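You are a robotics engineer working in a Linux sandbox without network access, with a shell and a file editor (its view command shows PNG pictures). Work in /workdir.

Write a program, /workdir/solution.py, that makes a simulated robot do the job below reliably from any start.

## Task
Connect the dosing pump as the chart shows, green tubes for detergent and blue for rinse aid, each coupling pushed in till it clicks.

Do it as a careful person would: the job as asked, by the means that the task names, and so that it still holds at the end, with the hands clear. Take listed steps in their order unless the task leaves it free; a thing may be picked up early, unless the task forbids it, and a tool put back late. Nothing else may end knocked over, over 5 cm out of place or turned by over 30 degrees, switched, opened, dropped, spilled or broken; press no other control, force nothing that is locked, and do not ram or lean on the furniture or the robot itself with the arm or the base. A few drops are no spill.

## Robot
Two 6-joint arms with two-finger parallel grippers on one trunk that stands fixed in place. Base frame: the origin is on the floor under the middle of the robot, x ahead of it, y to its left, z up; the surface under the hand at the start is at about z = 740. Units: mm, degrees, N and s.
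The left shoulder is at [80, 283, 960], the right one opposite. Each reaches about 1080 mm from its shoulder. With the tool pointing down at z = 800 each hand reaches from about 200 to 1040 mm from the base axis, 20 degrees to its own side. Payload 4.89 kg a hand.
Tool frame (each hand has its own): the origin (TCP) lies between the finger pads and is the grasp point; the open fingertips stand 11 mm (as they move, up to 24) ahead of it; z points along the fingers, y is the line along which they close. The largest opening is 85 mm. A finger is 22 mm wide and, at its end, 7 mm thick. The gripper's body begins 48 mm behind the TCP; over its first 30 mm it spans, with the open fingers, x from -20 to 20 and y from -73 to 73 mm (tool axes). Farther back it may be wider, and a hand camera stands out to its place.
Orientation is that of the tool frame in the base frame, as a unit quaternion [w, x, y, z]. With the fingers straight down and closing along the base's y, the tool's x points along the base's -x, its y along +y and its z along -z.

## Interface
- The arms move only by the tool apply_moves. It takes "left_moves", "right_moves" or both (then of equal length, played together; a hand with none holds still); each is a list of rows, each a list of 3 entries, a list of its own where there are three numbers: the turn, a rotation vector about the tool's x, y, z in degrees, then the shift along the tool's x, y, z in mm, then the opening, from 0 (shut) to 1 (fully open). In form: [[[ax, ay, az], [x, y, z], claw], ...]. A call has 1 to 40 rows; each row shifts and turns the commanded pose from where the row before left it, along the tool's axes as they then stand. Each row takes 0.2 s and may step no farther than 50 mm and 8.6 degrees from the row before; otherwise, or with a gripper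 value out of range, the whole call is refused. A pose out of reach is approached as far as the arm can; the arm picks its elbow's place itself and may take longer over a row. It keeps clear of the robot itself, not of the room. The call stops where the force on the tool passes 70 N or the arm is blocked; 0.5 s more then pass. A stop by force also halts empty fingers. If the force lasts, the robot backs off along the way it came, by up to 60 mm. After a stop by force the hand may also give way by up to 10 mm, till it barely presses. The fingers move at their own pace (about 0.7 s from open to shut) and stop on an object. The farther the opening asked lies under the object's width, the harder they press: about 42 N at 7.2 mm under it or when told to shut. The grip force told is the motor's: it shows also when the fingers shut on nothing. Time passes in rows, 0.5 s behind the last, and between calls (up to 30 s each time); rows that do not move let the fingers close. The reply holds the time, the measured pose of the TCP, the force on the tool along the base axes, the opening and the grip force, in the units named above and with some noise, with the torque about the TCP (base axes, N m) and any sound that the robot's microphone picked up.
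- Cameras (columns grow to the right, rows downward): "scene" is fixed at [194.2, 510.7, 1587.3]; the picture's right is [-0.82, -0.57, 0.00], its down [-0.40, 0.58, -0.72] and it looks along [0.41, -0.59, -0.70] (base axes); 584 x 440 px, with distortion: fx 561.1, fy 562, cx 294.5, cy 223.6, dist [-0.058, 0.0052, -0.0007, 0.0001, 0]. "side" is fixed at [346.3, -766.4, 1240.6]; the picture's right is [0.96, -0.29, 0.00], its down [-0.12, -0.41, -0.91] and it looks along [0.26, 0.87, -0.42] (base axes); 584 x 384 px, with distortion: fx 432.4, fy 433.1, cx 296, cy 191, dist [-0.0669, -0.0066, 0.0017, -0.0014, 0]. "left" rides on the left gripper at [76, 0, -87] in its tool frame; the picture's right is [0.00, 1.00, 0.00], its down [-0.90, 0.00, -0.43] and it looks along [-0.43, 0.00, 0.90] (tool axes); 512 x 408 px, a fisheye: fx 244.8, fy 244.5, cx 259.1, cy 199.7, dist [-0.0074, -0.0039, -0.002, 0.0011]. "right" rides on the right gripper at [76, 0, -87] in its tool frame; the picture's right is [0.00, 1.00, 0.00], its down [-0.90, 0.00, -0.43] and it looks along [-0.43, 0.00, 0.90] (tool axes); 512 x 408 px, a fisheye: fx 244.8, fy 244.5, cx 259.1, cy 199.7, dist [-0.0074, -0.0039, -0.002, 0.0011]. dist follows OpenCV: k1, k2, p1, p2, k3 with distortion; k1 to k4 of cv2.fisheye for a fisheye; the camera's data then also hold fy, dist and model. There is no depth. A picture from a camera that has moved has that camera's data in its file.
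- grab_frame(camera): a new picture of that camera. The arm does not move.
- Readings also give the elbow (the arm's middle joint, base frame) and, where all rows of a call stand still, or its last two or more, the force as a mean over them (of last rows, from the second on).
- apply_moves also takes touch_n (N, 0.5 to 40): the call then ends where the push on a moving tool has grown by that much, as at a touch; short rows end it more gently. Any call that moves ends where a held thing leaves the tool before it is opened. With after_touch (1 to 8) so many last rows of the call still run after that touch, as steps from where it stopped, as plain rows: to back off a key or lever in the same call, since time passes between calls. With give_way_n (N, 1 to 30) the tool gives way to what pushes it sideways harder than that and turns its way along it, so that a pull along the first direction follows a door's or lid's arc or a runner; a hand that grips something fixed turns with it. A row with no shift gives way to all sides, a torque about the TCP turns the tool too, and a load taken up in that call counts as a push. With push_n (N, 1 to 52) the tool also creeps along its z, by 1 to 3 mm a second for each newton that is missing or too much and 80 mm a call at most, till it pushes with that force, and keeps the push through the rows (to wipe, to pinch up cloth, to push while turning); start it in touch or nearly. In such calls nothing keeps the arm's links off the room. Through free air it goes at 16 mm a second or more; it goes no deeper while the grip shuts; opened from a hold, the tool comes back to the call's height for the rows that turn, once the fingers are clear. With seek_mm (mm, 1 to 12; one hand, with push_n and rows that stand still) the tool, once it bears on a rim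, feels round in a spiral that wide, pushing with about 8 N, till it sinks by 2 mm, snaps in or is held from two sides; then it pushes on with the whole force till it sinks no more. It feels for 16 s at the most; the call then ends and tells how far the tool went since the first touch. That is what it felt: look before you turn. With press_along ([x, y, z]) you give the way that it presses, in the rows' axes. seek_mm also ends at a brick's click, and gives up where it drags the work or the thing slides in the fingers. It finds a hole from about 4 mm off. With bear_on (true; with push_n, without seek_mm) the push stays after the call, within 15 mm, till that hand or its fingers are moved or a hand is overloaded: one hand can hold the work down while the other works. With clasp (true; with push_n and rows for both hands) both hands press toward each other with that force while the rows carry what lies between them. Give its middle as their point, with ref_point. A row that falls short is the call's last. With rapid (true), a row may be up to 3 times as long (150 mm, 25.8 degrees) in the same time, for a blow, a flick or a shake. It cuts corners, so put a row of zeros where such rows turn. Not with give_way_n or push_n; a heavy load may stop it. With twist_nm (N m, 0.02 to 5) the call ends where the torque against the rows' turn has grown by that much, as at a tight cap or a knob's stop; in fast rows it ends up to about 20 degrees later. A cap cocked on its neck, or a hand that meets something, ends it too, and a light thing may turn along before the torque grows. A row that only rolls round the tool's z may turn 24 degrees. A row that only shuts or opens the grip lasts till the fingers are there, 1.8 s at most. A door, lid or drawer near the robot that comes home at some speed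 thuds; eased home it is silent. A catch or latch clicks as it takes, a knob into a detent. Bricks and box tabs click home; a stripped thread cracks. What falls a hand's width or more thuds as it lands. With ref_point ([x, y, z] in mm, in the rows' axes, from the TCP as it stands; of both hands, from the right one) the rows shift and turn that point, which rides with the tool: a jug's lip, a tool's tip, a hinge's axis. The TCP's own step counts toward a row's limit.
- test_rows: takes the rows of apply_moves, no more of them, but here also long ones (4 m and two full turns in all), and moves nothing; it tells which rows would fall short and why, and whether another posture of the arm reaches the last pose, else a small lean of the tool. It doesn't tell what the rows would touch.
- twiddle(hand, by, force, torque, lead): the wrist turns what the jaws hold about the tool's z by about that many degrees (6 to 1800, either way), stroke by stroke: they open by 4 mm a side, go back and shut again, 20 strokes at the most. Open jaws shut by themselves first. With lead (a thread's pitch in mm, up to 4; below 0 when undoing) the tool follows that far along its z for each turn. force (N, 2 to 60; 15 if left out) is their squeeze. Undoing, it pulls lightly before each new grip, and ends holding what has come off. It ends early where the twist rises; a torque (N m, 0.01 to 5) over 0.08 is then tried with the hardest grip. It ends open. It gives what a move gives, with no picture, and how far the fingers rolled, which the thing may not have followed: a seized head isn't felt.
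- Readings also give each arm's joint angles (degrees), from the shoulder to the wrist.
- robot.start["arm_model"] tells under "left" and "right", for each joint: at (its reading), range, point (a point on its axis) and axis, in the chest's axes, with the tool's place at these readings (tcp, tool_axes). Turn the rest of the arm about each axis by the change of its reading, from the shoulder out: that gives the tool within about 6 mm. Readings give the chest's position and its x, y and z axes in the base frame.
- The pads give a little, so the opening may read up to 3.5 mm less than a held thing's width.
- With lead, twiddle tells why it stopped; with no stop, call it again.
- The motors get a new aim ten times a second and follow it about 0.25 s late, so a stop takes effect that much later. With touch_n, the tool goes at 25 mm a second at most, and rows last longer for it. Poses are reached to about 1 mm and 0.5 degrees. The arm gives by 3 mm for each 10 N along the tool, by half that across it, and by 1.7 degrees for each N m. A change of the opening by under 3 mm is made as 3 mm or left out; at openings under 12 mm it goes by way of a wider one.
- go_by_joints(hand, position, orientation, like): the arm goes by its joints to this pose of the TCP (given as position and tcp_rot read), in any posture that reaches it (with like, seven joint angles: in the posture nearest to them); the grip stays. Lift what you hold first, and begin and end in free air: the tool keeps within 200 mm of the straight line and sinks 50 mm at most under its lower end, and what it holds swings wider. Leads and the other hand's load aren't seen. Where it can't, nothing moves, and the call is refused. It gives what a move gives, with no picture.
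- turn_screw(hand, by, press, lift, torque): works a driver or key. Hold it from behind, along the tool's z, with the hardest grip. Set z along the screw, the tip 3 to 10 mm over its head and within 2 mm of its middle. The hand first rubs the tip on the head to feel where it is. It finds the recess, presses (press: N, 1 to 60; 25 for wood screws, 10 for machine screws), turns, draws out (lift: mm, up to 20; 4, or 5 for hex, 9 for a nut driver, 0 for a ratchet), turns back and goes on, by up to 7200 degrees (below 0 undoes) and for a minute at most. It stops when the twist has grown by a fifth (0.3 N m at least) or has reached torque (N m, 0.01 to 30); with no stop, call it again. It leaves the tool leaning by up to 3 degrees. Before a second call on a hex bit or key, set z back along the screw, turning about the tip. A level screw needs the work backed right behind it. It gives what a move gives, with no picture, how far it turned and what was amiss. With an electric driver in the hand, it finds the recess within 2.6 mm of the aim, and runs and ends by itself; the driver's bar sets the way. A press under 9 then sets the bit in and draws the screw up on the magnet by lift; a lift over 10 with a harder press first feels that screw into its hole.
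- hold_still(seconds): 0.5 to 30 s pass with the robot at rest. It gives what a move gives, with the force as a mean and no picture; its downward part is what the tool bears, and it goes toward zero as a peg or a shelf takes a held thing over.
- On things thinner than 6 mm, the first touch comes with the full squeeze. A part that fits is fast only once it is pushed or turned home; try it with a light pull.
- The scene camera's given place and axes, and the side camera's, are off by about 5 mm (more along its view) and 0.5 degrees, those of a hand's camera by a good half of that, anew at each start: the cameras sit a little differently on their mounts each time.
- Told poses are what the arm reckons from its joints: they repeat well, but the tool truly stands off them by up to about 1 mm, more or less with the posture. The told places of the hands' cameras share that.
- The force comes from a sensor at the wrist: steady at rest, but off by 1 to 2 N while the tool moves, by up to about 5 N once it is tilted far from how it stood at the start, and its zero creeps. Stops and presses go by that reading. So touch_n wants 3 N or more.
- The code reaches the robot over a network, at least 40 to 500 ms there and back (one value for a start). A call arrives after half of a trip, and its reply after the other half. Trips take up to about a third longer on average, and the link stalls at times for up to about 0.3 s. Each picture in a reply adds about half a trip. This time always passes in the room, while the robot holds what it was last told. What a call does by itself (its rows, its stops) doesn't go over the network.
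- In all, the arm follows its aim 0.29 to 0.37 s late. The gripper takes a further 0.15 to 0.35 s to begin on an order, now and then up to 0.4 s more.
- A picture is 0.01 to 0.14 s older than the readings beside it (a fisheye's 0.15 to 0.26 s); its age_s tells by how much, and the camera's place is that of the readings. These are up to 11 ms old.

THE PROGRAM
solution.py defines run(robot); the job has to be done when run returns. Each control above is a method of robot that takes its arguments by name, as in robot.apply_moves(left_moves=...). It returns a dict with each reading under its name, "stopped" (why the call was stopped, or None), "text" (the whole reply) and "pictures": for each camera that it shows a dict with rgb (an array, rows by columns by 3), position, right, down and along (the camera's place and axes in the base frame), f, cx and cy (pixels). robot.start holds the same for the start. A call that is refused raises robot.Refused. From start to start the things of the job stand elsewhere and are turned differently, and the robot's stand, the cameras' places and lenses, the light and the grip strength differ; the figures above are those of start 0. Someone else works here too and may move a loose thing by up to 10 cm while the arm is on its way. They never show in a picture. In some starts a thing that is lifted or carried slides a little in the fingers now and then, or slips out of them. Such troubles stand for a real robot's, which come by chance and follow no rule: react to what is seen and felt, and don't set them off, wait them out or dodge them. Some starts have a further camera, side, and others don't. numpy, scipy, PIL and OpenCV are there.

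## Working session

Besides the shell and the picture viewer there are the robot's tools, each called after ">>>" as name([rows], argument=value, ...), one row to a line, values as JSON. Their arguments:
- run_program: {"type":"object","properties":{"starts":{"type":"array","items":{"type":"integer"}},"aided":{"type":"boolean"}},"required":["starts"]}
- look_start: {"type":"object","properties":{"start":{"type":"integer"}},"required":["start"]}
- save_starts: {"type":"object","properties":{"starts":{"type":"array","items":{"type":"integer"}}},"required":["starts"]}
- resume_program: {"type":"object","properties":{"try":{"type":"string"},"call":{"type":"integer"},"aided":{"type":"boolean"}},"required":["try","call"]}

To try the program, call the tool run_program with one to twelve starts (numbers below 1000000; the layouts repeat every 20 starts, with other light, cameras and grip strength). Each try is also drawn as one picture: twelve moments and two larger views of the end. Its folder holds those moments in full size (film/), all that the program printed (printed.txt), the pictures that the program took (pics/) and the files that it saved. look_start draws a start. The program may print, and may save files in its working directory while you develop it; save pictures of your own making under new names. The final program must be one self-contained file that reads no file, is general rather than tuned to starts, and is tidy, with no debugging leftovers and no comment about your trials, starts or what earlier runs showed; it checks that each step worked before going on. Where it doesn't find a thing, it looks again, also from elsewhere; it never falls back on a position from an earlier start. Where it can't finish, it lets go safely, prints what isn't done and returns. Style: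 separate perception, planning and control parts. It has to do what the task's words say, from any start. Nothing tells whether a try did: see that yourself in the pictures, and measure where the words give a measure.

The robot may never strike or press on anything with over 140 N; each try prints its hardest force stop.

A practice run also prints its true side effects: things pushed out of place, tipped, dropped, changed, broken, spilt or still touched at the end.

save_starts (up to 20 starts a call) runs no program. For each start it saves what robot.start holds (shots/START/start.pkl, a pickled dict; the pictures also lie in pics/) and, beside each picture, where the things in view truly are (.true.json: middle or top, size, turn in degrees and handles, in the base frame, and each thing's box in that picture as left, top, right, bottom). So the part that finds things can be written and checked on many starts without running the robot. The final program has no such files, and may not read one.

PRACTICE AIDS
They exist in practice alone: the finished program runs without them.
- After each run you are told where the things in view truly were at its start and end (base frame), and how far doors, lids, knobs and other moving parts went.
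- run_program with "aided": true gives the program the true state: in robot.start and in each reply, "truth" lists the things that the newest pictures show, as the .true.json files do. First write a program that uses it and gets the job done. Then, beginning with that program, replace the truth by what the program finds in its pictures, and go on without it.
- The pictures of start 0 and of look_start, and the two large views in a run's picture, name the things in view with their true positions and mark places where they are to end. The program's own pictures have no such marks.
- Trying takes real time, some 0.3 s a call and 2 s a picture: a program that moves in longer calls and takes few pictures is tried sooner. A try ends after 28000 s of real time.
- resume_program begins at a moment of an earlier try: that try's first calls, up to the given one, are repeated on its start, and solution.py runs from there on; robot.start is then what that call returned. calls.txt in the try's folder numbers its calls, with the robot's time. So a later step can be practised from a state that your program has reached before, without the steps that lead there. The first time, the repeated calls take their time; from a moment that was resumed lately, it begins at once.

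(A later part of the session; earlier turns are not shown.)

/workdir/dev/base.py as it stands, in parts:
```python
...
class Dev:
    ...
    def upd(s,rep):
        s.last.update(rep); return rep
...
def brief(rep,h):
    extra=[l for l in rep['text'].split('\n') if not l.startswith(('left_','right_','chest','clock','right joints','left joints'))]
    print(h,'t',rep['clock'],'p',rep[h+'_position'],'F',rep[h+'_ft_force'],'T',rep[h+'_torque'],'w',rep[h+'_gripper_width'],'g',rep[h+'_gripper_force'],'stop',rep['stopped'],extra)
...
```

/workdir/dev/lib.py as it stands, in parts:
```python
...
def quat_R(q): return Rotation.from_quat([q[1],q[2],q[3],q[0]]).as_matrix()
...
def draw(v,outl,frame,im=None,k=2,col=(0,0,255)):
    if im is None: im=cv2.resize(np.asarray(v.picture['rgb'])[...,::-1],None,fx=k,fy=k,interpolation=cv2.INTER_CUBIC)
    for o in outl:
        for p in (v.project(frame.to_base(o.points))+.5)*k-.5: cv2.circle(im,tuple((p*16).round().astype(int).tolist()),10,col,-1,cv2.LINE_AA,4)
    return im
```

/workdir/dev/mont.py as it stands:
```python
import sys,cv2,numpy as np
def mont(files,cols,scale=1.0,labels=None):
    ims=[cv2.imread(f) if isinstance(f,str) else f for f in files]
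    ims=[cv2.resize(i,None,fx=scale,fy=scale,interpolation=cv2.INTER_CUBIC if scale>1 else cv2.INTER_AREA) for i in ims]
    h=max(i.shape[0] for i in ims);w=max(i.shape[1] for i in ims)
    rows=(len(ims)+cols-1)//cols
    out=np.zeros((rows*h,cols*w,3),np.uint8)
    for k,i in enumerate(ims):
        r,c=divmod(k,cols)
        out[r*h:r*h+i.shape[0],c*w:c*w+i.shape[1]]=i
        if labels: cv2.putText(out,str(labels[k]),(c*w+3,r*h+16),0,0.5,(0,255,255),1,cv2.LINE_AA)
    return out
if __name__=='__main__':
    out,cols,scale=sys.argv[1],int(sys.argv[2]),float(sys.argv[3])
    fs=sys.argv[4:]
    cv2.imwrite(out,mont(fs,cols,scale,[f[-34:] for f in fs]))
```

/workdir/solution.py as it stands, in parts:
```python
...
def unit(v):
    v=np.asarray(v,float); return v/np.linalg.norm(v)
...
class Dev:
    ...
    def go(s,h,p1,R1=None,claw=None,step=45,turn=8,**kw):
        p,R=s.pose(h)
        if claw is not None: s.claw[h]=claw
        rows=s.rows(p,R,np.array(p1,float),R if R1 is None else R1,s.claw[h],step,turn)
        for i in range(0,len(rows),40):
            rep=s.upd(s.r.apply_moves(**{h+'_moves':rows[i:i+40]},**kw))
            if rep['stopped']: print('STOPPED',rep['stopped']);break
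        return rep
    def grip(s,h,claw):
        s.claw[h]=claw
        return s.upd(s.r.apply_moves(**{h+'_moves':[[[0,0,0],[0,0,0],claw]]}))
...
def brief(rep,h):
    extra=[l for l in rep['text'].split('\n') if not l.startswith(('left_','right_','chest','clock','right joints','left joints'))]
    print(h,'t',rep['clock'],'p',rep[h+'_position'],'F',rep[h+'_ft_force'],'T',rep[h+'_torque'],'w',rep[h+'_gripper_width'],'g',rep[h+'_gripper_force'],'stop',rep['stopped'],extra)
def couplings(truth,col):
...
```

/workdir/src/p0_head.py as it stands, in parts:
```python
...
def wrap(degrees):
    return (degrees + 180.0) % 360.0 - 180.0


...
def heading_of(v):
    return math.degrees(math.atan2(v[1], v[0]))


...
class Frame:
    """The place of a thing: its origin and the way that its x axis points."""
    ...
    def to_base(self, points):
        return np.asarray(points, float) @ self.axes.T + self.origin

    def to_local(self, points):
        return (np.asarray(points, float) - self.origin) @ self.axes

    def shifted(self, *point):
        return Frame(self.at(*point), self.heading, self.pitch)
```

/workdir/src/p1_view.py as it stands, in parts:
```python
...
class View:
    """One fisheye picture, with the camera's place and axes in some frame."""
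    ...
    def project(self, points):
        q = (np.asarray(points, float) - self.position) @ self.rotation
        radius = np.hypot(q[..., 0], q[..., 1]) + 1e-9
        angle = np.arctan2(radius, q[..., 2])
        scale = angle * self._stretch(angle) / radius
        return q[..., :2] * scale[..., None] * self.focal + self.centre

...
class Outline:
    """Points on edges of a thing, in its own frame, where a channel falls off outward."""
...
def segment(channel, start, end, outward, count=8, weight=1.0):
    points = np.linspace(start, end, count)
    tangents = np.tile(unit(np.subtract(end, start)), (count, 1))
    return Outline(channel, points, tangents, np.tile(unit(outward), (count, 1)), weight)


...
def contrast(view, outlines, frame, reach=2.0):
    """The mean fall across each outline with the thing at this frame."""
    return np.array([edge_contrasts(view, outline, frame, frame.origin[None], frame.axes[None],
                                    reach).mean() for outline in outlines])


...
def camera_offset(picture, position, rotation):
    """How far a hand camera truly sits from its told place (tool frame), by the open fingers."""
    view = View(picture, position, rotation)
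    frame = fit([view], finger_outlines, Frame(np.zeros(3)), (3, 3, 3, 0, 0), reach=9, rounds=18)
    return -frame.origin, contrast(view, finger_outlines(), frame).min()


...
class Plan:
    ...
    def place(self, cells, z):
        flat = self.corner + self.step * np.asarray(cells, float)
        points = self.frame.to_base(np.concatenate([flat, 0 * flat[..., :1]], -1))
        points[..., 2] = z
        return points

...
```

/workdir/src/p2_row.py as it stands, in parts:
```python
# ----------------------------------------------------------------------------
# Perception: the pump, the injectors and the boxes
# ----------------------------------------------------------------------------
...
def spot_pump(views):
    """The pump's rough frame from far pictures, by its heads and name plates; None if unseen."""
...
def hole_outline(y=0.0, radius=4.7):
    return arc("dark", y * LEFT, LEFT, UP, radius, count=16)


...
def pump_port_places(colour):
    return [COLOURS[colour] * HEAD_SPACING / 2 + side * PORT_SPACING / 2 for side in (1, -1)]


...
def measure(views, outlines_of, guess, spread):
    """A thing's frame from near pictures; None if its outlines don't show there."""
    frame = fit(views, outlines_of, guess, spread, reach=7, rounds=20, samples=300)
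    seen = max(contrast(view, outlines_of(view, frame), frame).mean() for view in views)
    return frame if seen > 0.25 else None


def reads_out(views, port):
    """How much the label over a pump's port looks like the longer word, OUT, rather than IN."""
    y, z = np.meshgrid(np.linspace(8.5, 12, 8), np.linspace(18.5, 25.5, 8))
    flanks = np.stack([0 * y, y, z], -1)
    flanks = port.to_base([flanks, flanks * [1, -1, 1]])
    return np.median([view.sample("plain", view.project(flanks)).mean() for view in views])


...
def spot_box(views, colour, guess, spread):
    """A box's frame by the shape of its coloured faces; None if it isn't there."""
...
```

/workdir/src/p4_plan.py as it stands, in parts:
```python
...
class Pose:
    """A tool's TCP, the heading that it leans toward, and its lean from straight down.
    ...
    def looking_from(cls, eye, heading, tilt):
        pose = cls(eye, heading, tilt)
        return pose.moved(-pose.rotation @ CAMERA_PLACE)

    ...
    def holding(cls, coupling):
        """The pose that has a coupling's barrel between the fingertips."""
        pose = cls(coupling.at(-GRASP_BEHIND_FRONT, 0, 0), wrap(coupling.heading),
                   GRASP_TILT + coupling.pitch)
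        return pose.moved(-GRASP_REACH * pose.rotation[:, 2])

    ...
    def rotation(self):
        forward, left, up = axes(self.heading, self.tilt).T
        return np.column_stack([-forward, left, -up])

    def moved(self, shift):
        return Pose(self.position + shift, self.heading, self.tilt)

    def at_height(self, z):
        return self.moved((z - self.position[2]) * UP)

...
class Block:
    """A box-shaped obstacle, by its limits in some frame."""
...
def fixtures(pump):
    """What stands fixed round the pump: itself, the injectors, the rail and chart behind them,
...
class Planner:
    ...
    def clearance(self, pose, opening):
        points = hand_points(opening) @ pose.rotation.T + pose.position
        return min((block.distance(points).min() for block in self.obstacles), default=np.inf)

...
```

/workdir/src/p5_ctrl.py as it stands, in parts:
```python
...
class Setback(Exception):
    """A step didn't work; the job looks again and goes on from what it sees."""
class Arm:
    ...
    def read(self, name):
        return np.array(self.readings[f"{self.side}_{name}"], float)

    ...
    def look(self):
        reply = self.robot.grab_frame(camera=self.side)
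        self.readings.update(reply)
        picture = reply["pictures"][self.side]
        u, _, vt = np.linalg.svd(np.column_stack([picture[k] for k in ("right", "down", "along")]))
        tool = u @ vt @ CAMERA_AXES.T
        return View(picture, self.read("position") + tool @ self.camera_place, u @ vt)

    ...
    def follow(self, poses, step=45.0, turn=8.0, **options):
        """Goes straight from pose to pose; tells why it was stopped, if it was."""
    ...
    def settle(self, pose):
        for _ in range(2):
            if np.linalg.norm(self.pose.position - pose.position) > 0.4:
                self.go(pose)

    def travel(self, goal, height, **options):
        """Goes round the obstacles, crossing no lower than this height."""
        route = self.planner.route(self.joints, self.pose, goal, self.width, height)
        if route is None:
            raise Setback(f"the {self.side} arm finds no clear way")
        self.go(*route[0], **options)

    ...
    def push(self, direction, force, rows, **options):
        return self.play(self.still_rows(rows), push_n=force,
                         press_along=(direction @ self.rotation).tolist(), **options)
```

```bash
cd /workdir; cat > src/p3_tubes.py <<'E'


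# ----------------------------------------------------------------------------
# Perception: the tubes and their couplings
# ----------------------------------------------------------------------------
# A coupling's frame lies in the front of its barrel and points to its tip, so a coupling that
# is pushed home has the frame of its port.

TIP_LENGTH, BARREL_RADIUS = 14.0, 8.0


@dataclass
class End:
    """One end of a tube: its coupling, and the port that this sits in, if any."""
    frame: Frame
    port: str = None


@dataclass
class Tube:
    ends: list
    path: np.ndarray


def coupling_outlines(colour, view, frame):
    """The barrel's sides, front and rear shoulders, as this view sees them."""
    eye = frame.to_local(view.position)
    near = unit(eye * [0, 1, 1])
    across = np.cross(near, FORWARD)
    graze = BARREL_RADIUS / np.linalg.norm(eye[1:])
    outlines = []
    for side in (across, -across):
        rim = BARREL_RADIUS * (side + graze * near)
        outlines.append(segment(colour, rim - 2 * FORWARD, rim - 21 * FORWARD, side))
    if eye[0] < 0:
        front = [arc(colour, -0.3 * FORWARD, near, across, 7.7, (-70, 70), 9)]
    else:
        front = [arc(colour, 0 * FORWARD, -near, side, 7.5, (42, 75), 2) for side in (across, -across)]
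        front.append(arc(colour, 0 * FORWARD, near, across, 4.5, (-50, 50), 5))
    outlines.append(Outline(colour, np.vstack([part.points for part in front]),
                            np.vstack([part.tangents for part in front]), np.tile(FORWARD, (9, 1))))
    sight = unit(eye + 24 * FORWARD)
    back = unit(np.cross(np.cross(sight, -FORWARD), sight))
    turn = np.radians([25, 40, 55])[:, None]
    outward = np.vstack([np.cos(turn) * side + np.sin(turn) * back for side in (across, -across)])
    rims = np.stack([x * FORWARD + radius * unit(outward * [0, 1, 1])
                     for x, radius in ((-22.5, 8), (-24.5, 6.8), (-26, 5))])
    shoulders = rims[np.argmax(np.sum(rims * outward, 2), 0), np.arange(6)]
    return outlines + [Outline(colour, shoulders, np.cross(outward, sight), outward)]


def measure_coupling(views, colour, guess, spread):
    """A coupling's frame near a guess; None if its outline doesn't show there."""
    def outlines_of(view, frame):
        return coupling_outlines(colour, view, frame)

    frame = fit(views, outlines_of, guess, spread, reach=7, rounds=18)
    seen = contrast(views[-1], outlines_of(views[-1], frame), frame)
    print('   fit', guess.to_local(frame.origin).round(1), round(wrap(frame.heading-guess.heading),1), round(frame.pitch,1), seen.round(2))
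    return frame if seen.mean() > 0.2 else None
E
cat > src/p6_job.py <<'E'


# ----------------------------------------------------------------------------
# The job
# ----------------------------------------------------------------------------

CONNECTIONS = (("box", "IN"), ("OUT", "injector"))
PARTNER = {one: other for pair in CONNECTIONS for one, other in (pair, pair[::-1])}
PICK_OPENING = 30.0
STANDOFF = 32.0
CLEAR_Z = TABLE_Z + 215.0
CARRY_Z = TABLE_Z + 105.0
GUARD_N, ENTRY_N, LATCH_N = 7.0, 10.0, 25.0


class Bench:
    """What both arms know: where the pump and the boxes stand."""

    def __init__(self, robot):
        readings = dict(robot.start)
        self.arms = {"green": Arm(robot, "left", readings), "blue": Arm(robot, "right", readings)}
        self.pump, self.boxes = None, {}

    def note_obstacles(self):
        boxes = [Block(frame, BOX_LOW, BOX_HIGH) for frame in self.boxes.values()]
        for arm in self.arms.values():
            arm.planner.obstacles = fixtures(self.pump) + boxes

    def find_row(self):
        """Looks down with both hands, from other places too if need be, for the pump and boxes."""
        for x, spread, tilt in ((545, 170, 20), (460, 210, 22), (620, 150, 24), (520, 260, 10)):
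            views = []
            for colour, arm in self.arms.items():
                arm.travel(Pose(np.array([x, COLOURS[colour] * spread, TABLE_Z + 360]), 0, tilt), 0)
            views = [arm.look() for arm in self.arms.values()]
            self.pump = spot_pump(views)
            if self.pump and all([self.find_box(colour, views) for colour in COLOURS]):
                return
        raise Setback("the pump and its boxes were not found")

    def find_box(self, colour, views):
        beside = self.pump.shifted(-30, COLOURS[colour] * 330, 0)
        guesses = [(self.boxes[colour], (8, 8, 0, 5, 0))] if colour in self.boxes else []
        for guess, spread in guesses + [(beside, (40, 40, 0, 20, 0)), (beside, (70, 70, 0, 35, 0))]:
            box = spot_box(views, colour, guess, spread)
            if box:
                self.boxes[colour] = box
                self.note_obstacles()
                return True
        return False

    def park(self, colour):
        arm = self.arms[colour]
        arm.opening = FULL_OPENING
        arm.travel(Pose(self.pump.at(-190, COLOURS[colour] * 410, 320), self.pump.heading), CLEAR_Z)


class Line:
    """Connects the two tubes of one colour with the arm on their side."""

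    def __init__(self, bench, colour):
        self.bench, self.colour, self.side = bench, colour, COLOURS[colour]
        self.arm = bench.arms[colour]
        self.pump, self.ports = bench.pump, {}

    # Looking

    def view_from(self, x, y, height, tilt):
        """A picture from this place before the pump (y toward this line's side), or from higher."""
        self.arm.opening = FULL_OPENING
        for rise in (0, 40, 100):
            eye = self.pump.at(x - rise, self.side * y, height + rise - PORT_HEIGHT)
            pose = Pose.looking_from(eye, self.pump.heading, tilt)
            if self.arm.planner.clearance(pose, FULL_OPENING) > 20:
                self.approach(pose, min(CLEAR_Z, max(pose.position[2], self.arm.pose.position[2])))
                return self.arm.look()
        raise Setback("there is no room to look")

    def calibrate(self):
        """Finds the camera's true place from the fingertips, seen against the bare bench."""
        pictures = []
        for x, y in ((-250, 330), (-240, 250), (-270, 170), (-230, 90), (-260, 0)):
            pictures.append(self.view_from(x, y, 320, -12).picture)
            brightest = dict(pictures[0], rgb=np.max([picture["rgb"] for picture in pictures], 0))
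            offset, seen = camera_offset(brightest, CAMERA_PLACE, CAMERA_AXES)
            print('   calib', offset.round(1), round(seen, 2))
            if len(pictures) > 1 and seen > 0.2:
                break
        self.arm.camera_place = CAMERA_PLACE + offset

    def measure_ports(self):
        """Measures the pump's and the injector's ports, and reads which is IN and which OUT."""
        views = [self.view_from(*place, 28) for place in ((-230, 0, 185), (-200, 58, 145), (-200, 190, 145))]
        pump = measure(views, pump_outlines, self.pump, (7, 6, 3, 2, 0))
        guess = pump and pump.shifted(0, self.side * INJECTOR_SPACING / 2, 0)
        injector = pump and measure(views, injector_outlines, guess, (2, 5, 0, 0, 0))
        if not injector:
            raise Setback("the ports were not seen clearly")
        ports = [pump.shifted(0, y, 0) for y in pump_port_places(self.colour)]
        ports.sort(key=lambda port: reads_out(views[:2], port))
        self.pump, self.ports = pump, {"IN": ports[0], "OUT": ports[1], "injector": injector}
        print('   pump', pump, 'inj', pump.to_local(injector.origin).round(1))

    def survey(self):
        views = [self.view_from(-200, 90, 320, 4), self.view_from(-265, 290, 320, 12)]
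        if not self.bench.find_box(self.colour, views):
            raise Setback("the box was not found")
        self.ports["box"] = self.bench.boxes[self.colour]
        self.ports["box"].origin[2] = self.pump.origin[2]
        return see_tubes(views, self.colour, self.pump, self.ports)

    # Moving

    def approach(self, goal, height):
        """Travels to a pose; under the boxes' tops it feels its way, as they may have been moved."""
        arm = self.arm
        route = arm.planner.route(arm.joints, arm.pose, goal, max(arm.width, arm.opening), height)
        if route is None:
            raise Setback(f"the {arm.side} arm finds no clear way")
        poses = route[0]
        free = len(poses)
        while free and poses[free - 1].position[2] < CLEAR_Z - 1:
            free -= 1
        if free:
            arm.go(*poses[:free])
        if poses[free:]:
            arm.go(*poses[free:], touch_n=GUARD_N)

    def pick(self, coupling):
        """Takes a coupling by its barrel; gives its frame as it then lies in the fingers."""
        arm, views = self.arm, []
        arm.opening = PICK_OPENING
        for height, crossing, spread in ((130, CLEAR_Z, (6, 6, 0, 8, 0)), (35, 0, (3, 2, 3, 4, 4))):
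            self.approach(Pose.holding(replace(coupling, pitch=0)).moved(height * UP), crossing)
            views.append(arm.look())
            coupling = measure_coupling(views, self.colour, coupling, spread)
            if coupling is None:
                raise Setback("the coupling is no longer where it was")
        print('   truth err', truth_err(self, coupling))
        if coupling.origin[2] < TABLE_Z + BARREL_RADIUS + 2.5:
            coupling = Frame(np.append(coupling.origin[:2], TABLE_Z + BARREL_RADIUS), coupling.heading)
        goal = Pose.holding(coupling)
        arm.go(goal.moved(18 * UP))
        arm.settle(goal.moved(18 * UP))
        st = arm.follow([goal], touch_n=4)
        print('   down', st, (arm.pose.position - goal.position).round(1))
        if arm.pose.position[2] > goal.position[2] + 3.5:
            raise Setback("something lies under the fingers")
        arm.grip(0)
        print('   grip', arm.width, arm.read('ft_force'), (arm.pose.position - goal.position).round(1), truth_err(self, self.held(Frame(np.zeros(3)))))
        self.check_hold()
        return coupling

    def check_hold(self):
        if not 12.5 < self.arm.width < 17.5:
            raise Setback("the coupling is not in the fingers")

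    def held(self, offset):
        """The frame of the coupling in the fingers, which lies this far from its usual place."""
        pose = self.arm.pose
        usual = Frame(pose.position + GRASP_REACH * pose.rotation[:, 2], pose.heading,
                      pose.tilt - GRASP_TILT).shifted(GRASP_BEHIND_FRONT, 0, 0)
        return Frame(usual.to_base(offset.origin), usual.heading + offset.heading, usual.pitch + offset.pitch)

    def plug(self, coupling, name):
        arm, port = self.arm, self.ports[name]
        port = Frame(np.append(port.origin[:2], TABLE_Z + PORT_HEIGHT), port.heading)
        coupling = self.pick(coupling)
        usual = self.held(Frame(np.zeros(3)))
        offset = usual.to_local(coupling.origin) * [1, 0, 1]
        arm.go(arm.pose.at_height(CARRY_Z), step=15, touch_n=GUARD_N)
        self.check_hold()
        self.approach(Pose.holding(port.shifted(*(-offset - STANDOFF * FORWARD))), CARRY_Z)
        self.check_hold()
        arm.settle(Pose.holding(port.shifted(*(-offset - STANDOFF * FORWARD))))
        view = arm.look()
        print('   inhand truth', offset.round(1), truth_err(self, self.held(Frame(offset))))
        seen = measure_coupling([view], self.colour, self.held(Frame(offset)), (3, 1, 3, 2, 0))
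        radius = 4.2 if name == "injector" else 4.7
        hole = fit([view], lambda *_: [hole_outline(radius=radius)], port, (0, 2.5, 2.5, 0, 0))
        print('   hole', port.to_local(hole.origin).round(1), contrast(view, [hole_outline(radius=radius)], hole).round(2))
        shift = port.to_local(hole.origin)[1] - (self.held(Frame(offset)).to_local(seen.origin)[1] if seen else 0)
        port = port.shifted(0, shift, 0)
        for dz in (0, 1.7, -1.7, 3.4, -3.4):
            aim = port.shifted(*(dz * UP - offset))
            arm.go(Pose.holding(aim.shifted(-TIP_LENGTH - 5, 0, 0)))
            arm.settle(Pose.holding(aim.shifted(-TIP_LENGTH - 5, 0, 0)))
            st = arm.follow([Pose.holding(aim.shifted(-2, 0, 0))], step=1.5, touch_n=ENTRY_N)
            depth = port.to_local(self.held(Frame(offset)).origin)[0] + TIP_LENGTH
            print('   entry', dz, round(depth, 1), bool(st), arm.read('ft_force'))
            if depth > 3.5:
                break
        else:
            raise Setback("the tip did not find the port")
        arm.heard = ""
        for _ in range(4):
            st = arm.push(port.forward, LATCH_N, 6)
            print('   push', st, port.to_local(self.held(Frame(offset)).origin).round(1), arm.read('ft_force'), arm.heard, arm.readings['clock'])
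            if "snap" in arm.heard:
                break
        self.let_go()

    def let_go(self):
        arm = self.arm
        arm.grip(PICK_OPENING)
        pose = arm.pose
        arm.go(pose.moved(-45 * pose.rotation[:, 2]), step=15)
        arm.travel(arm.pose.at_height(CLEAR_Z), 0)

    def connect(self):
        self.calibrate()
        self.measure_ports()
        for _ in range(7):
            try:
                tubes = self.survey()
                step = choose_plug(self, tubes)
                if step is None:
                    return
                print(self.colour, step[1], self.pump.to_local(step[0].origin).round(), round(step[0].heading), 't', self.arm.readings['clock'])
                self.plug(*step)
            except Setback as setback:
                print('SETBACK', setback)
                self.let_go()


def run(robot):
    bench = Bench(robot)
    bench.find_row()
    print(bench.pump, bench.boxes)
    bench.park("green")
    for colour in ("blue", "green"):
        Line(bench, colour).connect()
        bench.park(colour)
E
cat > dev/aid.py <<'E'

# ---- dev aids
def truth_tubes(T,col):
    out=[]
    for i,t in enumerate(T):
        if t['name']==col+' dosing tube':
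            ends=[]
            for c in T[i+1:i+3]:
                if c['name']!=col+' coupling': break
                cs=np.array(t['corners']);p=np.array(c['centre'],float)
                a=unit(p-cs[np.argmin(np.abs(np.linalg.norm(cs-p,axis=1)-23))])
                ends.append(Frame(p+10*a,heading_of(a),math.degrees(math.asin(a[2]))))
            out.append(ends)
    return out
def truth_err(line,frame):
    T=line.arm.readings.get('truth') or []
    cs=[c for c in T if c['name']==line.colour+' coupling']
    if not cs: return None
    c=min(cs,key=lambda c:np.linalg.norm(np.array(c['centre'])-frame.at(-10,0,0)))
    return (frame.to_local(c['centre'])+[10,0,0]).round(1),c['tilt']
E
cat > dev/aid2.py <<'E'
def see_tubes(views,colour,pump,ports):
    T=REC['truth'];tubes=[]
    for ends in truth_tubes(T,colour):
        E=[]
        for f in ends:
            name=[n for n,p in ports.items() if np.linalg.norm(p.origin-f.origin)<8]
            E.append(End(f,name[0] if name else None))
        tubes.append(Tube(E,None))
    print('  tubes',[[(e.port,*pump.to_local(e.frame.origin).round().tolist(),round(e.frame.heading)) for e in t.ends] for t in tubes])
    return tubes
def choose_plug(line,tubes):
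    used={e.port for t in tubes for e in t.ends}
    opts=[]
    for t in tubes:
        if len(t.ends)<2: continue
        for e,o in (t.ends,t.ends[::-1]):
            if e.port: continue
            if o.port: name=PARTNER[o.port];cost=-1000
            else:
                pair=[p for p in CONNECTIONS if not set(p)&used][0]
                left=e.frame.to_local(o.frame.origin)[1]<0
                name=sorted(pair,key=lambda n:line.ports[n].origin[1])[int(left)]
                cost=-e.frame.origin[0]+(0 if left==(line.side>0) else 200)
            cl=line.arm.planner.clearance(Pose.holding(e.frame),PICK_OPENING)
            others=[x.frame.origin for u in tubes for x in u.ends if x is not e]
            if cl<3: cost+=3000
            opts.append((cost,len(opts),e.frame,name))
    return min(opts)[2:] if opts else None
E
cat > dev/rec.py <<'E'

# ---- recorder
import pickle,time
REC={'n':0,'truth':None}
_run=run
class _Robot:
    def __init__(s,r): s.r=r; s.start=r.start; s.Refused=r.Refused
    def __getattr__(s,k): return getattr(s.r,k)
_look=Arm.look
def _look2(self):
    v=_look(self)
    import inspect
    tag='/'.join(f.function for f in inspect.stack()[1:4])
    REC['truth']=self.readings.get('truth')
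    pic=dict(v.picture,rgb=cv2.imencode('.png',np.asarray(v.picture['rgb']))[1])
    pickle.dump(dict(pic=pic,tag=tag,cam=self.side,position=v.position,rotation=v.rotation,state={k:x for k,x in self.readings.items() if k not in('pictures','arm_model')}),open(f"snap{REC['n']:03d}.pkl",'wb'))
    v.n=REC['n']; REC['n']+=1
    return v
Arm.look=_look2
_print=print
_log=open('log.txt','w')
def print(*a,**k):
    _print(f"[{REC['n']}]",*a,file=_log,flush=True)
def run(robot):
    t=time.time()
    try: _run(robot)
    except Exception:
        import traceback; print(traceback.format_exc()); _print(traceback.format_exc()[-400:])
    print('real',round(time.time()-t),'cpu',round(time.process_time()))
E
cat > dev/snaps.py <<'E'
import pickle,glob,sys,cv2,numpy as np
sys.path.insert(0,'/workdir/dev')
from mont import mont
def load1(f):
    d=pickle.load(open(f,'rb'))
    if d['pic']['rgb'].ndim<3: d['pic']['rgb']=cv2.imdecode(d['pic']['rgb'],1)
    return d
def load(run):
    return [load1(f) for f in sorted(glob.glob(f'{run}/snap*.pkl'))]
if __name__=='__main__':
    run,cols,scale=sys.argv[1],int(sys.argv[2]),float(sys.argv[3])
    S=load(run)
    idx=[int(a) for a in sys.argv[4:]] or range(len(S))
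    cv2.imwrite('/workdir/view/a.png',mont([S[i]['pic']['rgb'][::-1,::-1,::-1].copy() for i in idx],cols,scale,[f"{i} {S[i]['cam']} {S[i]['tag'][:24]}" for i in idx]))
E
cat src/p*.py dev/aid.py dev/aid2.py dev/rec.py > solution.py; python3 -c "import ast;ast.parse(open('solution.py').read())"
```

```text
(no output)
```

>>> run_program(starts=[2], aided=true)

```text
start 2: the program ran to its end; ended at 435 s after 247 calls; force stops 0; side effects: none; picture: runs/008_start2/film.png
truly, at the start (base frame, mm): green dosing tube middle [469.0, 120.0, 744.0]; green coupling middle [489.0, -8.0, 748.0], turned -146.0 degrees; green coupling middle [537.0, 10.0, 748.0], turned -109.0 degrees; green dosing tube middle [627.0, 220.0, 744.0]; green coupling middle [595.0, 94.0, 748.0], turned -169.0 degrees; green coupling middle [647.0, 92.0, 748.0], turned -131.0 degrees; blue dosing tube middle [472.0, -212.0, 744.0]; blue coupling middle [437.0, -87.0, 748.0], turned -156.0 degrees; blue coupling middle [489.0, -83.0, 748.0], turned -142.0 degrees; blue dosing tube middle [627.0, -330.0, 744.0]; blue coupling middle [580.0, -217.0, 748.0], turned -123.0 degrees; blue coupling middle [629.0, -198.0, 748.0], turned -137.0 degrees; detergent box middle [724.0, 310.0, 825.0], turned -62.0 degrees; rinse aid box middle [716.0, -349.0, 825.0], turned -67.0 degrees
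truly, at the end (base frame, mm): green dosing tube middle [559.0, 96.0, 764.0]; green coupling middle [680.0, 12.0, 780.0], turned 100.0 degrees; green coupling middle [680.0, 180.0, 780.0], turned 123.0 degrees; green dosing tube middle [561.0, 156.0, 762.0]; green coupling middle [680.0, 64.0, 780.0], turned 93.0 degrees; green coupling middle [670.0, 280.0, 780.0], turned 66.0 degrees; blue dosing tube middle [587.0, -220.0, 765.0]; blue coupling middle [680.0, -53.0, 780.0], turned -134.0 degrees; blue coupling middle [667.0, -369.0, 780.0], turned -120.0 degrees; blue dosing tube middle [627.0, -330.0, 744.0]; blue coupling middle [580.0, -217.0, 748.0], turned -124.0 degrees; blue coupling middle [629.0, -198.0, 748.0], turned -136.0 degrees; detergent box middle [727.0, 311.0, 825.0], turned -62.0 degrees; rinse aid box middle [727.0, -345.0, 825.0], turned -67.0 degrees; steel baffle middle [665.0, -584.0, 749.0], turned -90.0 degrees; steel baffle middle [665.0, -646.0, 749.0], turned -90.0 degrees
```

```bash
cd /workdir; cat runs/$(ls runs | tail -1)/log.txt
```

```text
[2] Frame(origin=array([692., -21., 780.]), heading=np.int64(0), pitch=0.0) {'green': Frame(origin=array([674.59243704, 282.83956547, 780.        ]), heading=np.float64(27.506113983209474), pitch=np.float64(0.0)), 'blue': Frame(origin=array([ 665.82265061, -372.43765108,  780.        ]), heading=np.float64(24.19708038054636), pitch=np.float64(0.0))}
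[3]    calib [ 3.7 -0.3 -0. ] 0.01
[4]    calib [ 3.7 -0.4  0.3] 0.36
[7]    pump Frame(origin=array([689.64227042, -19.7470808 , 778.91284615]), heading=np.float64(-0.18416174434364518), pitch=np.float64(0.0)) inj [  -0.9 -200.4    0. ]
[9]   tubes [[(None, -253.0, -58.0, -31.0, 92), (None, -201.0, -54.0, -31.0, 92)], [(None, -113.0, -188.0, -31.0, 113), (None, -64.0, -169.0, -31.0, 111)]]
[9] blue box [-201.  -54.  -31.] 92 t 32.5
[10]    fit [-1.4  1.   0. ] 1.7 0.0 [0.72 0.57 0.66 0.63]
[11]    fit [ 0.2 -0.3  0.1] 0.4 2.1 [0.56 0.45 0.5  0.43]
[11]    truth err (array([ 1.2, -0.4,  0.2]), 90)
[11]    down None [-0.2 -0.4  0.2]
[11]    grip 15.6 [0.2 1.1 0.9] [ 0.1 -0.4  0.7] (array([ 1.7,  0.5, -0.7]), 90)
[12]    inhand truth [ 0.4 -0.  -0.7] (array([0.7, 0.3, 0.4]), 90)
[12]    fit [ 1.4 -0.2 -0.1] -0.4 -0.4 [0.17 0.11 0.29 0.15]
[12]    hole [-0.  -1.  -0.1] [0.61]
[12]    entry 0 3.6 True [-0.7  1.3 -0.8]
[12]    push None [ 1.1 -0.1  0.1] [-13.5  -3.5   1. ]  75.4
[12]    push None [13.9  0.  -0.2] [-8.8 -1.7  0.2] heard: snap 77.2
[14]   tubes [[(None, -198.0, -205.0, -31.0, 83), ('box', -11.0, -346.0, 1.0, 22)], [(None, -113.0, -188.0, -31.0, 113), (None, -64.0, -169.0, -31.0, 111)]]
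[14] blue IN [-198. -205.  -31.] 83 t 85.8
[15]    fit [-2.2 -0.5  0. ] 0.4 0.0 [0.65 0.55 0.59 0.59]
[16]    fit [-0.1  0.1  0.4] -0.8 1.4 [0.54 0.46 0.47 0.45]
[16]    truth err (array([ 2.4,  0.4, -0.2]), 90)
[16]    down None [-0.7 -0.3  0.1]
[16]    grip 16.1 [-1.2 -0.1  1.7] [-0.6  0.1  0.9] (array([ 2.3, -0.1, -0.9]), 90)
[17]    inhand truth [-0. -0. -1.] (array([ 2.5,  0.3, -0. ]), 90)
[17]    fit [-3.2  0.   2.3] -1.1 0.0 [0.08 0.13 0.38 0.2 ]
[17]    hole [ 0.  -0.2 -0.6] [0.61]
[17]    entry 0 6.6 True [-1.2  1.  -0.3]
[17]    push None [-2.2 -0.1  0.5] [-22.3  -1.4   1.2] heard: snap 126.5
[17] SETBACK the right arm fell short
[19]   tubes [[('IN', 0.0, -33.0, 1.0, 0), ('box', -12.0, -345.0, 1.0, 23)], [(None, -113.0, -188.0, -31.0, 113), (None, -64.0, -169.0, -31.0, 111)]]
[19] blue injector [ -64. -169.  -31.] 111 t 137.5
[20]    fit [-1.3  0.1  0. ] -1.1 0.0 [0.71 0.45 0.59 0.53]
[20] SETBACK the right arm finds no clear way
[22]   tubes [[('IN', 0.0, -33.0, 1.0, 0), ('box', -12.0, -345.0, 1.0, 23)], [(None, -113.0, -188.0, -31.0, 113), (None, -64.0, -169.0, -31.0, 111)]]
[22] blue injector [ -64. -169.  -31.] 111 t 154.2
[23]    fit [-1.8  0.4  0. ] -0.9 0.0 [0.71 0.43 0.6  0.53]
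[23] SETBACK the right arm finds no clear way
[25]   tubes [[('IN', 0.0, -33.0, 1.0, 0), ('box', -12.0, -345.0, 1.0, 23)], [(None, -113.0, -188.0, -31.0, 113), (None, -64.0, -169.0, -31.0, 111)]]
[25] blue injector [ -64. -169.  -31.] 111 t 171.7
[26]    fit [-2.   0.3  0. ] 0.6 0.0 [0.72 0.43 0.61 0.54]
[26] SETBACK the right arm finds no clear way
[28]   tubes [[('IN', 0.0, -33.0, 1.0, 0), ('box', -12.0, -345.0, 1.0, 23)], [(None, -113.0, -188.0, -31.0, 113), (None, -64.0, -169.0, -31.0, 111)]]
[28] blue injector [ -64. -169.  -31.] 111 t 188.1
[29]    fit [-1.7  0.2  0. ] -0.2 0.0 [0.71 0.44 0.61 0.53]
[29] SETBACK the right arm finds no clear way
[31]   tubes [[('IN', 0.0, -33.0, 1.0, 0), ('box', -12.0, -345.0, 1.0, 23)], [(None, -113.0, -188.0, -31.0, 113), (None, -64.0, -169.0, -31.0, 111)]]
[31] blue injector [ -64. -169.  -31.] 111 t 204.8
[32]    fit [-1.7  0.2  0. ] -0.4 0.0 [0.72 0.43 0.6  0.54]
[32] SETBACK the right arm finds no clear way
[33]    calib [-1.5  1.7  1.2] 0.26
[34]    calib [-1.5  1.7  1.2] 0.26
[37]    pump Frame(origin=array([688.98249429, -19.94797787, 779.59121517]), heading=np.float64(0.22038621726068996), pitch=np.float64(0.0)) inj [ -0.8 200.1   0. ]
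[39]   tubes [[(None, -196.0, 3.0, -32.0, -69), (None, -148.0, 21.0, -32.0, -69)], [(None, -94.0, 104.0, -32.0, -92), (None, -42.0, 102.0, -32.0, -92)]]
[39] green box [-42. 102. -32.] -92 t 245.9
[40]    fit [-1.6 -0.8  0. ] -0.5 0.0 [0.43 0.63 0.63 0.38]
[41]    fit [-0.6  0.6  0.7] -0.0 0.5 [0.32 0.54 0.56 0.28]
[41]    truth err (array([ 2.2,  0.1, -0.6]), 90)
[41]    down None [-0.4  0.4  0.2]
[41]    grip 15.6 [1.6 0.7 0.7] [-0.   0.3  0.4] (array([ 2.5, -0.7, -0.5]), 90)
[42]    inhand truth [ 0.2  0.  -0.5] (array([ 2. , -0.4, -0.1]), 92)
[42]    fit [-3.1  0.1  1.8] 0.4 -0.3 [0.24 0.14 0.28 0.29]
[42]    hole [-0.  -1.8 -0. ] [0.89]
[42]    entry 0 7.0 True [ 0.4  1.4 -0.8]
[42]    push None [ 1.4 -0.3 -0.5] [-18.7  -6.9   2. ] heard: snap 284.8
[42] SETBACK the left arm fell short
[44]   tubes [[(None, -196.0, 3.0, -32.0, -69), (None, -148.0, 21.0, -32.0, -69)], [(None, -75.0, 110.0, -32.0, -40), ('box', -9.0, 306.0, 1.0, 29)]]
[44] green IN [-75. 110. -32.] -40 t 296.0
[45]    fit [-1.7 -0.8  0. ] -1.2 0.0 [0.45 0.66 0.65 0.46]
[46]    fit [ 0.3  0.1 -0.4] 0.2 1.6 [0.28 0.55 0.45 0.34]
[46]    truth err (array([1.4, 0.5, 0.7]), 90)
[46]    down None [ 0.1 -0.8 -0.1]
[46]    grip 15.6 [1.6 0.5 1. ] [0.6 0.3 0.2] (array([ 1.1, -0.1, -0.2]), 90)
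[47]    inhand truth [-0.3 -0.  -0.2] (array([ 0.8, -0.6, -0.1]), 90)
[47]    fit [-3.9 -0.1  1.5] -0.3 0.4 [0.13 0.11 0.27 0.31]
[47]    hole [ 0.   0.2 -0.4] [0.7]
[47]    entry 0 8.6 True [-0.5  1.  -0.4]
[47]    push None [ 0.4 -0.6  0.1] [-24.7   3.1   3.1] heard: snap 330.1
[47] SETBACK the left arm fell short
[49]   tubes [[(None, -196.0, 3.0, -32.0, -69), (None, -148.0, 21.0, -32.0, -69)], [('IN', 1.0, 84.0, 0.0, 0), ('box', -9.0, 306.0, 1.0, 29)]]
[49] green injector [-148.   21.  -32.] -69 t 341.6
[50]    fit [-0.9 -1.4  0. ] -1.6 0.0 [0.44 0.68 0.63 0.43]
[51]    fit [0.1 0.8 0.3] 0.6 2.8 [0.29 0.56 0.61 0.32]
[51]    truth err (array([0.8, 0.4, 0.2]), 90)
[51]    down None [-0.2  0.2  0.2]
[51]    grip 15.6 [2.  0.9 1.8] [-0.4  0.2  0.4] (array([ 2.1,  0.3, -0.4]), 90)
[52]    inhand truth [ 0.3  0.  -0.4] (array([1.2, 0.1, 0. ]), 90)
[52]    fit [-4.   0.1  1.8] -0.0 0.2 [0.14 0.14 0.34 0.32]
[52]    hole [-0.   0.1  0.5] [0.51]
[52]    entry 0 9.5 False [-8.   1.6  0. ]
[52]    push None [ 1.4  0.1 -0.1] [-22.6   1.3   2.1] heard: snap 376.7
[52] SETBACK the left arm fell short
[54]   tubes [[(None, -160.0, -13.0, -32.0, -72), ('injector', 2.0, 200.0, 0.0, 0)], [('IN', 1.0, 84.0, 0.0, 0), ('box', -9.0, 304.0, 0.0, 27)]]
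[54] green OUT [-160.  -13.  -32.] -72 t 387.1
[55]    fit [-1.6 -0.9  0. ] -0.1 0.0 [0.44 0.69 0.65 0.43]
[56]    fit [-0.3  0.4  0.4] 0.4 0.9 [0.32 0.58 0.6  0.3 ]
[56]    truth err (array([ 1.9,  0.6, -0.2]), 90)
[56]    down None [-0.6  0.3  0.3]
[56]    grip 16.1 [1.5 0.8 0.8] [-0.6  0.3  0.3] (array([ 2.1,  0. , -0.3]), 90)
[57]    inhand truth [ 0.5  0.  -0.3] (array([1. , 0. , 0.5]), 90)
[57]    fit [-4.1  0.4  1.9] 0.4 0.4 [0.12 0.09 0.28 0.23]
[57]    hole [ 0.   0.1 -0.9] [0.62]
[57]    entry 0 8.3 True [ 0.8  1.1 -1.2]
[57]    push None [-0.  -0.4  0.1] [-23.9   5.5   3. ] heard: snap 423.5
[57] SETBACK the left arm fell short
[59]   tubes [[('OUT', 1.0, 32.0, 0.0, 0), ('injector', 2.0, 200.0, 0.0, 0)], [('IN', 1.0, 84.0, 0.0, 0), ('box', -9.0, 304.0, 0.0, 27)]]
[59] real 655 cpu 16
```

```bash
cd /workdir; sed -n 28,75p runs/008_start2/calls.txt | cut -c1-330
```

```text
28 47.6 s apply_moves
29 51.4 s apply_moves
30 66.8 s apply_moves
31 67.6 s apply_moves
32 68.5 s apply_moves
33 68.5 s grab_frame
34 69.6 s apply_moves
35 70.4 s apply_moves
36 71.3 s apply_moves
37 73.6 s apply_moves
38 75.4 s apply_moves
39 77.2 s apply_moves
40 78.9 s apply_moves
41 80.1 s apply_moves
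42 81.6 s apply_moves
43 83.9 s apply_moves
44 83.9 s grab_frame
45 85.8 s apply_moves
46 85.9 s grab_frame
47 89.1 s apply_moves
48 92.1 s apply_moves
49 92.1 s grab_frame
50 96.9 s apply_moves
51 97.0 s grab_frame
52 98.0 s apply_moves
53 98.8 s apply_moves
54 100.2 s apply_moves
55 101.6 s apply_moves
56 105.4 s apply_moves
57 118.0 s apply_moves
58 118.8 s apply_moves
59 118.8 s grab_frame
60 119.8 s apply_moves
61 120.7 s apply_moves
62 121.5 s apply_moves
63 124.6 s apply_moves
64 126.5 s apply_moves
65 128.5 s apply_moves
66 130.0 s apply_moves
67 130.8 s apply_moves
68 132.0 s apply_moves
69 133.3 s apply_moves
70 135.5 s apply_moves
71 135.6 s grab_frame
72 137.5 s apply_moves
73 137.5 s grab_frame
74 141.6 s apply_moves
75 144.6 s apply_moves
```

View /workdir/runs/008_start2/film.png

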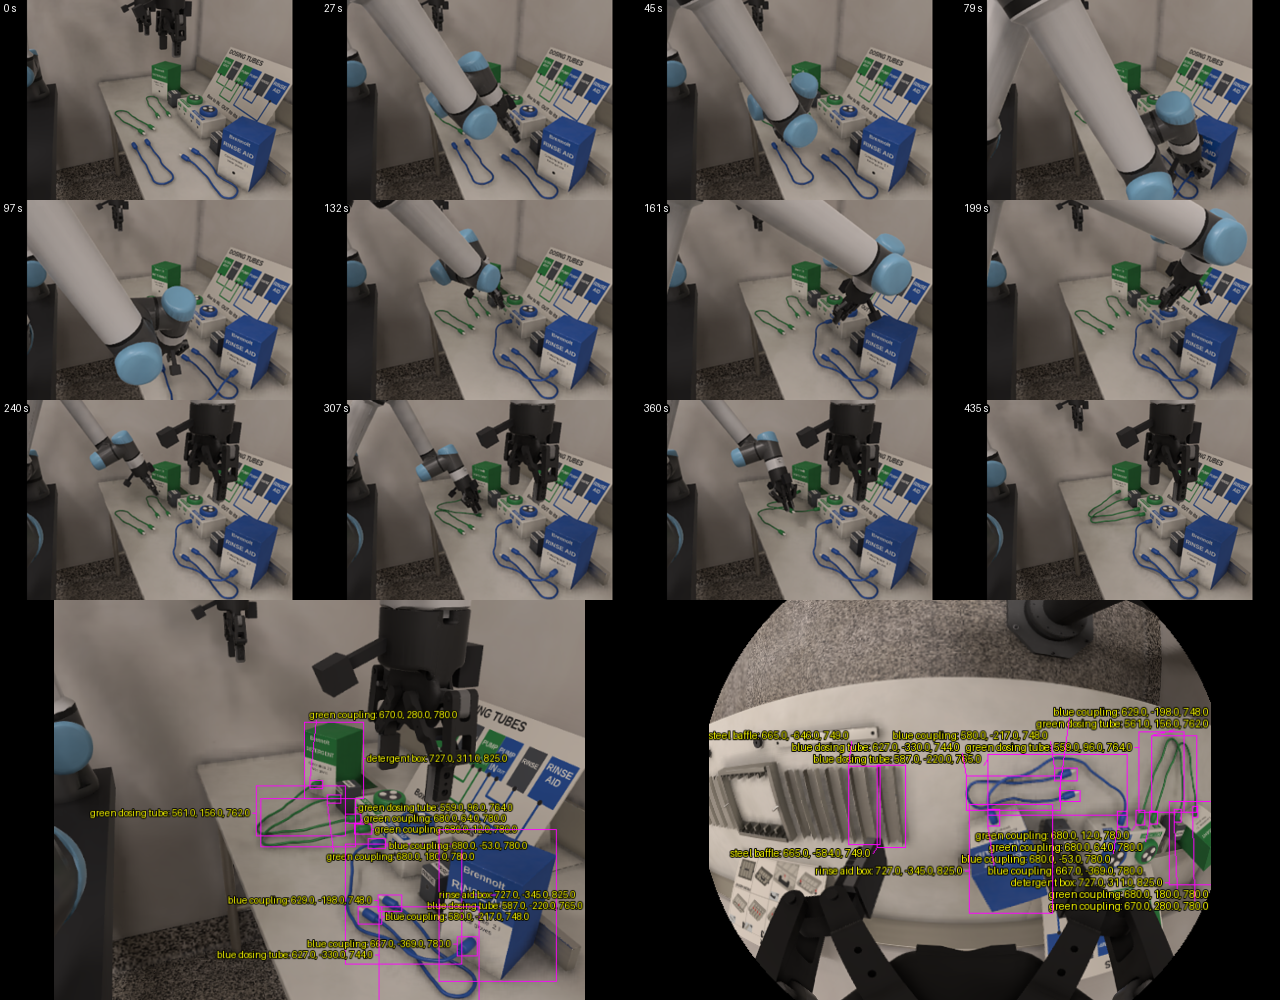

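```bash
cd /workdir; cat > dev/e7.py <<'E'
def run(robot):
    print(list(robot.start.keys()))
    d=Dev(robot); h='right'; d.claw[h]=0
    p,R=d.pose(h); print(p)
    z=[[0,0,0],[0,0,0],0]
    def call(rows,**k):
        r=d.upd(robot.apply_moves(right_moves=rows,**k)); brief(r,h); return r
    r=call([z]*6,push_n=25,press_along=(np.array([1.,0,0])@R).tolist()); print(r['text'][-600:])
    call([z]*2)
    call([z]*2)
    call([[[0,0,0],(np.array([-3.,0,0])@R).tolist(),0]])
    call([[[0,0,0],(np.array([-3.,0,0])@R).tolist(),0]])
    call([[[0,0,0],[0,0,0],.35]])
    call([[[0,0,0],[0,0,-15],.35]]*3)
    print(p-45*R[:,2])
E
cat dev/base.py dev/e7.py > solution.py
```

```text
(no output)
```

>>> resume_program(try="008_start2", call=63, aided=true)

```text
start 2: the program ran to its end; ended at 133 s after 7 calls; force stops 0; side effects: none; picture: runs/009_start2/film.png
truly, at the start (base frame, mm): green dosing tube middle [469.0, 120.0, 744.0]; green coupling middle [489.0, -8.0, 748.0], turned -146.0 degrees; green coupling middle [537.0, 10.0, 748.0], turned -109.0 degrees; green dosing tube middle [627.0, 220.0, 744.0]; green coupling middle [595.0, 94.0, 748.0], turned -169.0 degrees; green coupling middle [647.0, 92.0, 748.0], turned -131.0 degrees; blue dosing tube middle [472.0, -212.0, 744.0]; blue coupling middle [437.0, -87.0, 748.0], turned -156.0 degrees; blue coupling middle [489.0, -83.0, 748.0], turned -142.0 degrees; blue dosing tube middle [627.0, -330.0, 744.0]; blue coupling middle [580.0, -217.0, 748.0], turned -123.0 degrees; blue coupling middle [629.0, -198.0, 748.0], turned -137.0 degrees; detergent box middle [724.0, 310.0, 825.0], turned -62.0 degrees; rinse aid box middle [716.0, -349.0, 825.0], turned -67.0 degrees
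truly, at the end (base frame, mm): green dosing tube middle [469.0, 120.0, 744.0]; green coupling middle [489.0, -8.0, 748.0], turned -146.0 degrees; green coupling middle [537.0, 10.0, 748.0], turned -109.0 degrees; green dosing tube middle [627.0, 220.0, 744.0]; green coupling middle [595.0, 94.0, 748.0], turned -169.0 degrees; green coupling middle [647.0, 92.0, 748.0], turned -131.0 degrees; blue dosing tube middle [587.0, -219.0, 765.0]; blue coupling middle [680.0, -52.0, 780.0], turned -104.0 degrees; blue coupling middle [667.0, -369.0, 780.0], turned -126.0 degrees; blue dosing tube middle [627.0, -330.0, 744.0]; blue coupling middle [580.0, -217.0, 748.0], turned -124.0 degrees; blue coupling middle [629.0, -198.0, 748.0], turned -136.0 degrees; rinse aid box middle [727.0, -345.0, 825.0], turned -67.0 degrees; tube chart middle [975.0, -13.0, 873.0], turned -90.0 degrees; detergent box middle [724.0, 310.0, 825.0], turned -62.0 degrees
['stopped', 'text', 'clock', 'left_position', 'left_tcp_rot', 'left_ft_force', 'left_torque', 'left_gripper_width', 'left_gripper_force', 'left_joint angles', 'left_elbow', 'right_position', 'right_tcp_rot', 'right_ft_force', 'right_torque', 'right_gripper_width', 'right_gripper_force', 'right_joint angles', 'right_elbow', "right joints allow a turn about the tool's z of", 'chest position', 'chest axes', 'stopped in row 12 (right hand)', 'truth', 'pictures', 'arm_model']
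[657.7 -51.9 799.6]
right t 126.5 p [663.3, -51.8, 800.0] F [-22.6, -1.4, 1.8] T [-0.11, 0.04, -0.11] w 15.6 g 28.7 stop None ['heard: snap']
3.6, -9.0, 0.0, 104.6, 95.4, 89.9, -13.8]
left_elbow: [-2.9, 397.9, 1380.1]
right_position: [663.3, -51.8, 800.0]
right_tcp_rot: [0.233, 0.0, 0.973, 0.002]
right_ft_force: [-22.6, -1.4, 1.8]
right_mean force: [-16.2, -1.3, 1.48]
right_torque: [-0.11, 0.04, -0.11]
right_gripper_width: 15.6
right_gripper_force: 28.7
right_joint angles: [24.1, 40.0, 0.0, 102.8, 167.7, 100.5, 21.8]
right_elbow: [306.8, -302.0, 1285.2]
right joints allow a turn about the tool's z of: [150.0, -190.0]
chest position: [-0.5, 0.2, 960.0]
chest axes: [[1.0, 0.0, 0.0006], [0.0, 1.0, 0.0], [-0.0006, 0.0, 1.0]]
heard: snap
right t 127.5 p [663.3, -51.8, 800.0] F [-22.4, -1.4, 1.9] T [-0.11, 0.06, -0.1] w 15.6 g 28.9 stop None []
right t 128.5 p [663.3, -51.8, 800.0] F [-22.7, -1.3, 1.8] T [-0.11, 0.03, -0.11] w 15.6 g 28.5 stop None []
right t 129.3 p [663.2, -51.7, 799.7] F [-14.1, -0.1, 0.8] T [-0.11, 0.0, -0.03] w 15.6 g 28.6 stop None []
right t 130.2 p [663.1, -51.7, 799.5] F [-4.3, 1.0, -1.2] T [-0.04, -0.21, -0.02] w 15.6 g 29.0 stop None []
right t 131.6 p [663.9, -52.2, 799.3] F [-1.0, 1.1, -0.5] T [-0.1, -0.16, -0.1] w 29.7 g 0.1 stop None []
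right t 132.8 p [643.4, -52.0, 839.1] F [-1.1, 1.2, -0.5] T [-0.08, -0.16, -0.12] w 29.7 g 0.0 stop None []
[636.81293516 -52.14066674 839.45815603]
```

```bash
cd /workdir; cat >> dev/lib.py <<'E'
def sview(x): return View(x['pic'],x['position'],x['rotation'])
def spose(x): h=x['cam'];return Pose.of(np.array(x['state'][h+'_position'],float),quat_R(x['state'][h+'_tcp_rot']))
def usual(pose): return Frame(pose.position+GRASP_REACH*pose.rotation[:,2],pose.heading,pose.tilt-GRASP_TILT).shifted(GRASP_BEHIND_FRONT,0,0)
exec(open('/workdir/dev/aid.py').read())
def crop(v,im,p,k,w,h):
    u=v.project(p).round().astype(int);im=cv2.copyMakeBorder(im,h*k,h*k,w*k,w*k,0)
    return im[u[1]*k:(u[1]+2*h)*k,u[0]*k:(u[0]+2*w)*k][::-1,::-1].copy()
E
cat > dev/t3.py <<'E'
from lib import *
S=load('runs/008_start2');ims=[]
for i in (11,16,41,46,51,56):
    x=S[i];v=sview(x);f=usual(spose(x));col='green' if x['cam']=='left' else 'blue'
    c=min([c for c in x['state']['truth'] if c['name']==col+' coupling'],key=lambda c:np.linalg.norm(c['centre']-f.origin))
    f=Frame(np.array(c['centre'],float),f.heading).shifted(9,0,0)
    im=draw(v,coupling_outlines(col,v,f),f,k=6);im=np.clip(im*1.7,0,255).astype(np.uint8)
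    ims.append(crop(v,im,f.at(-8,0,0),6,36,42))
cv2.imwrite('view/a.png',mont(ims,3))
E
python3 dev/t3.py
```

```text
(no output)
```

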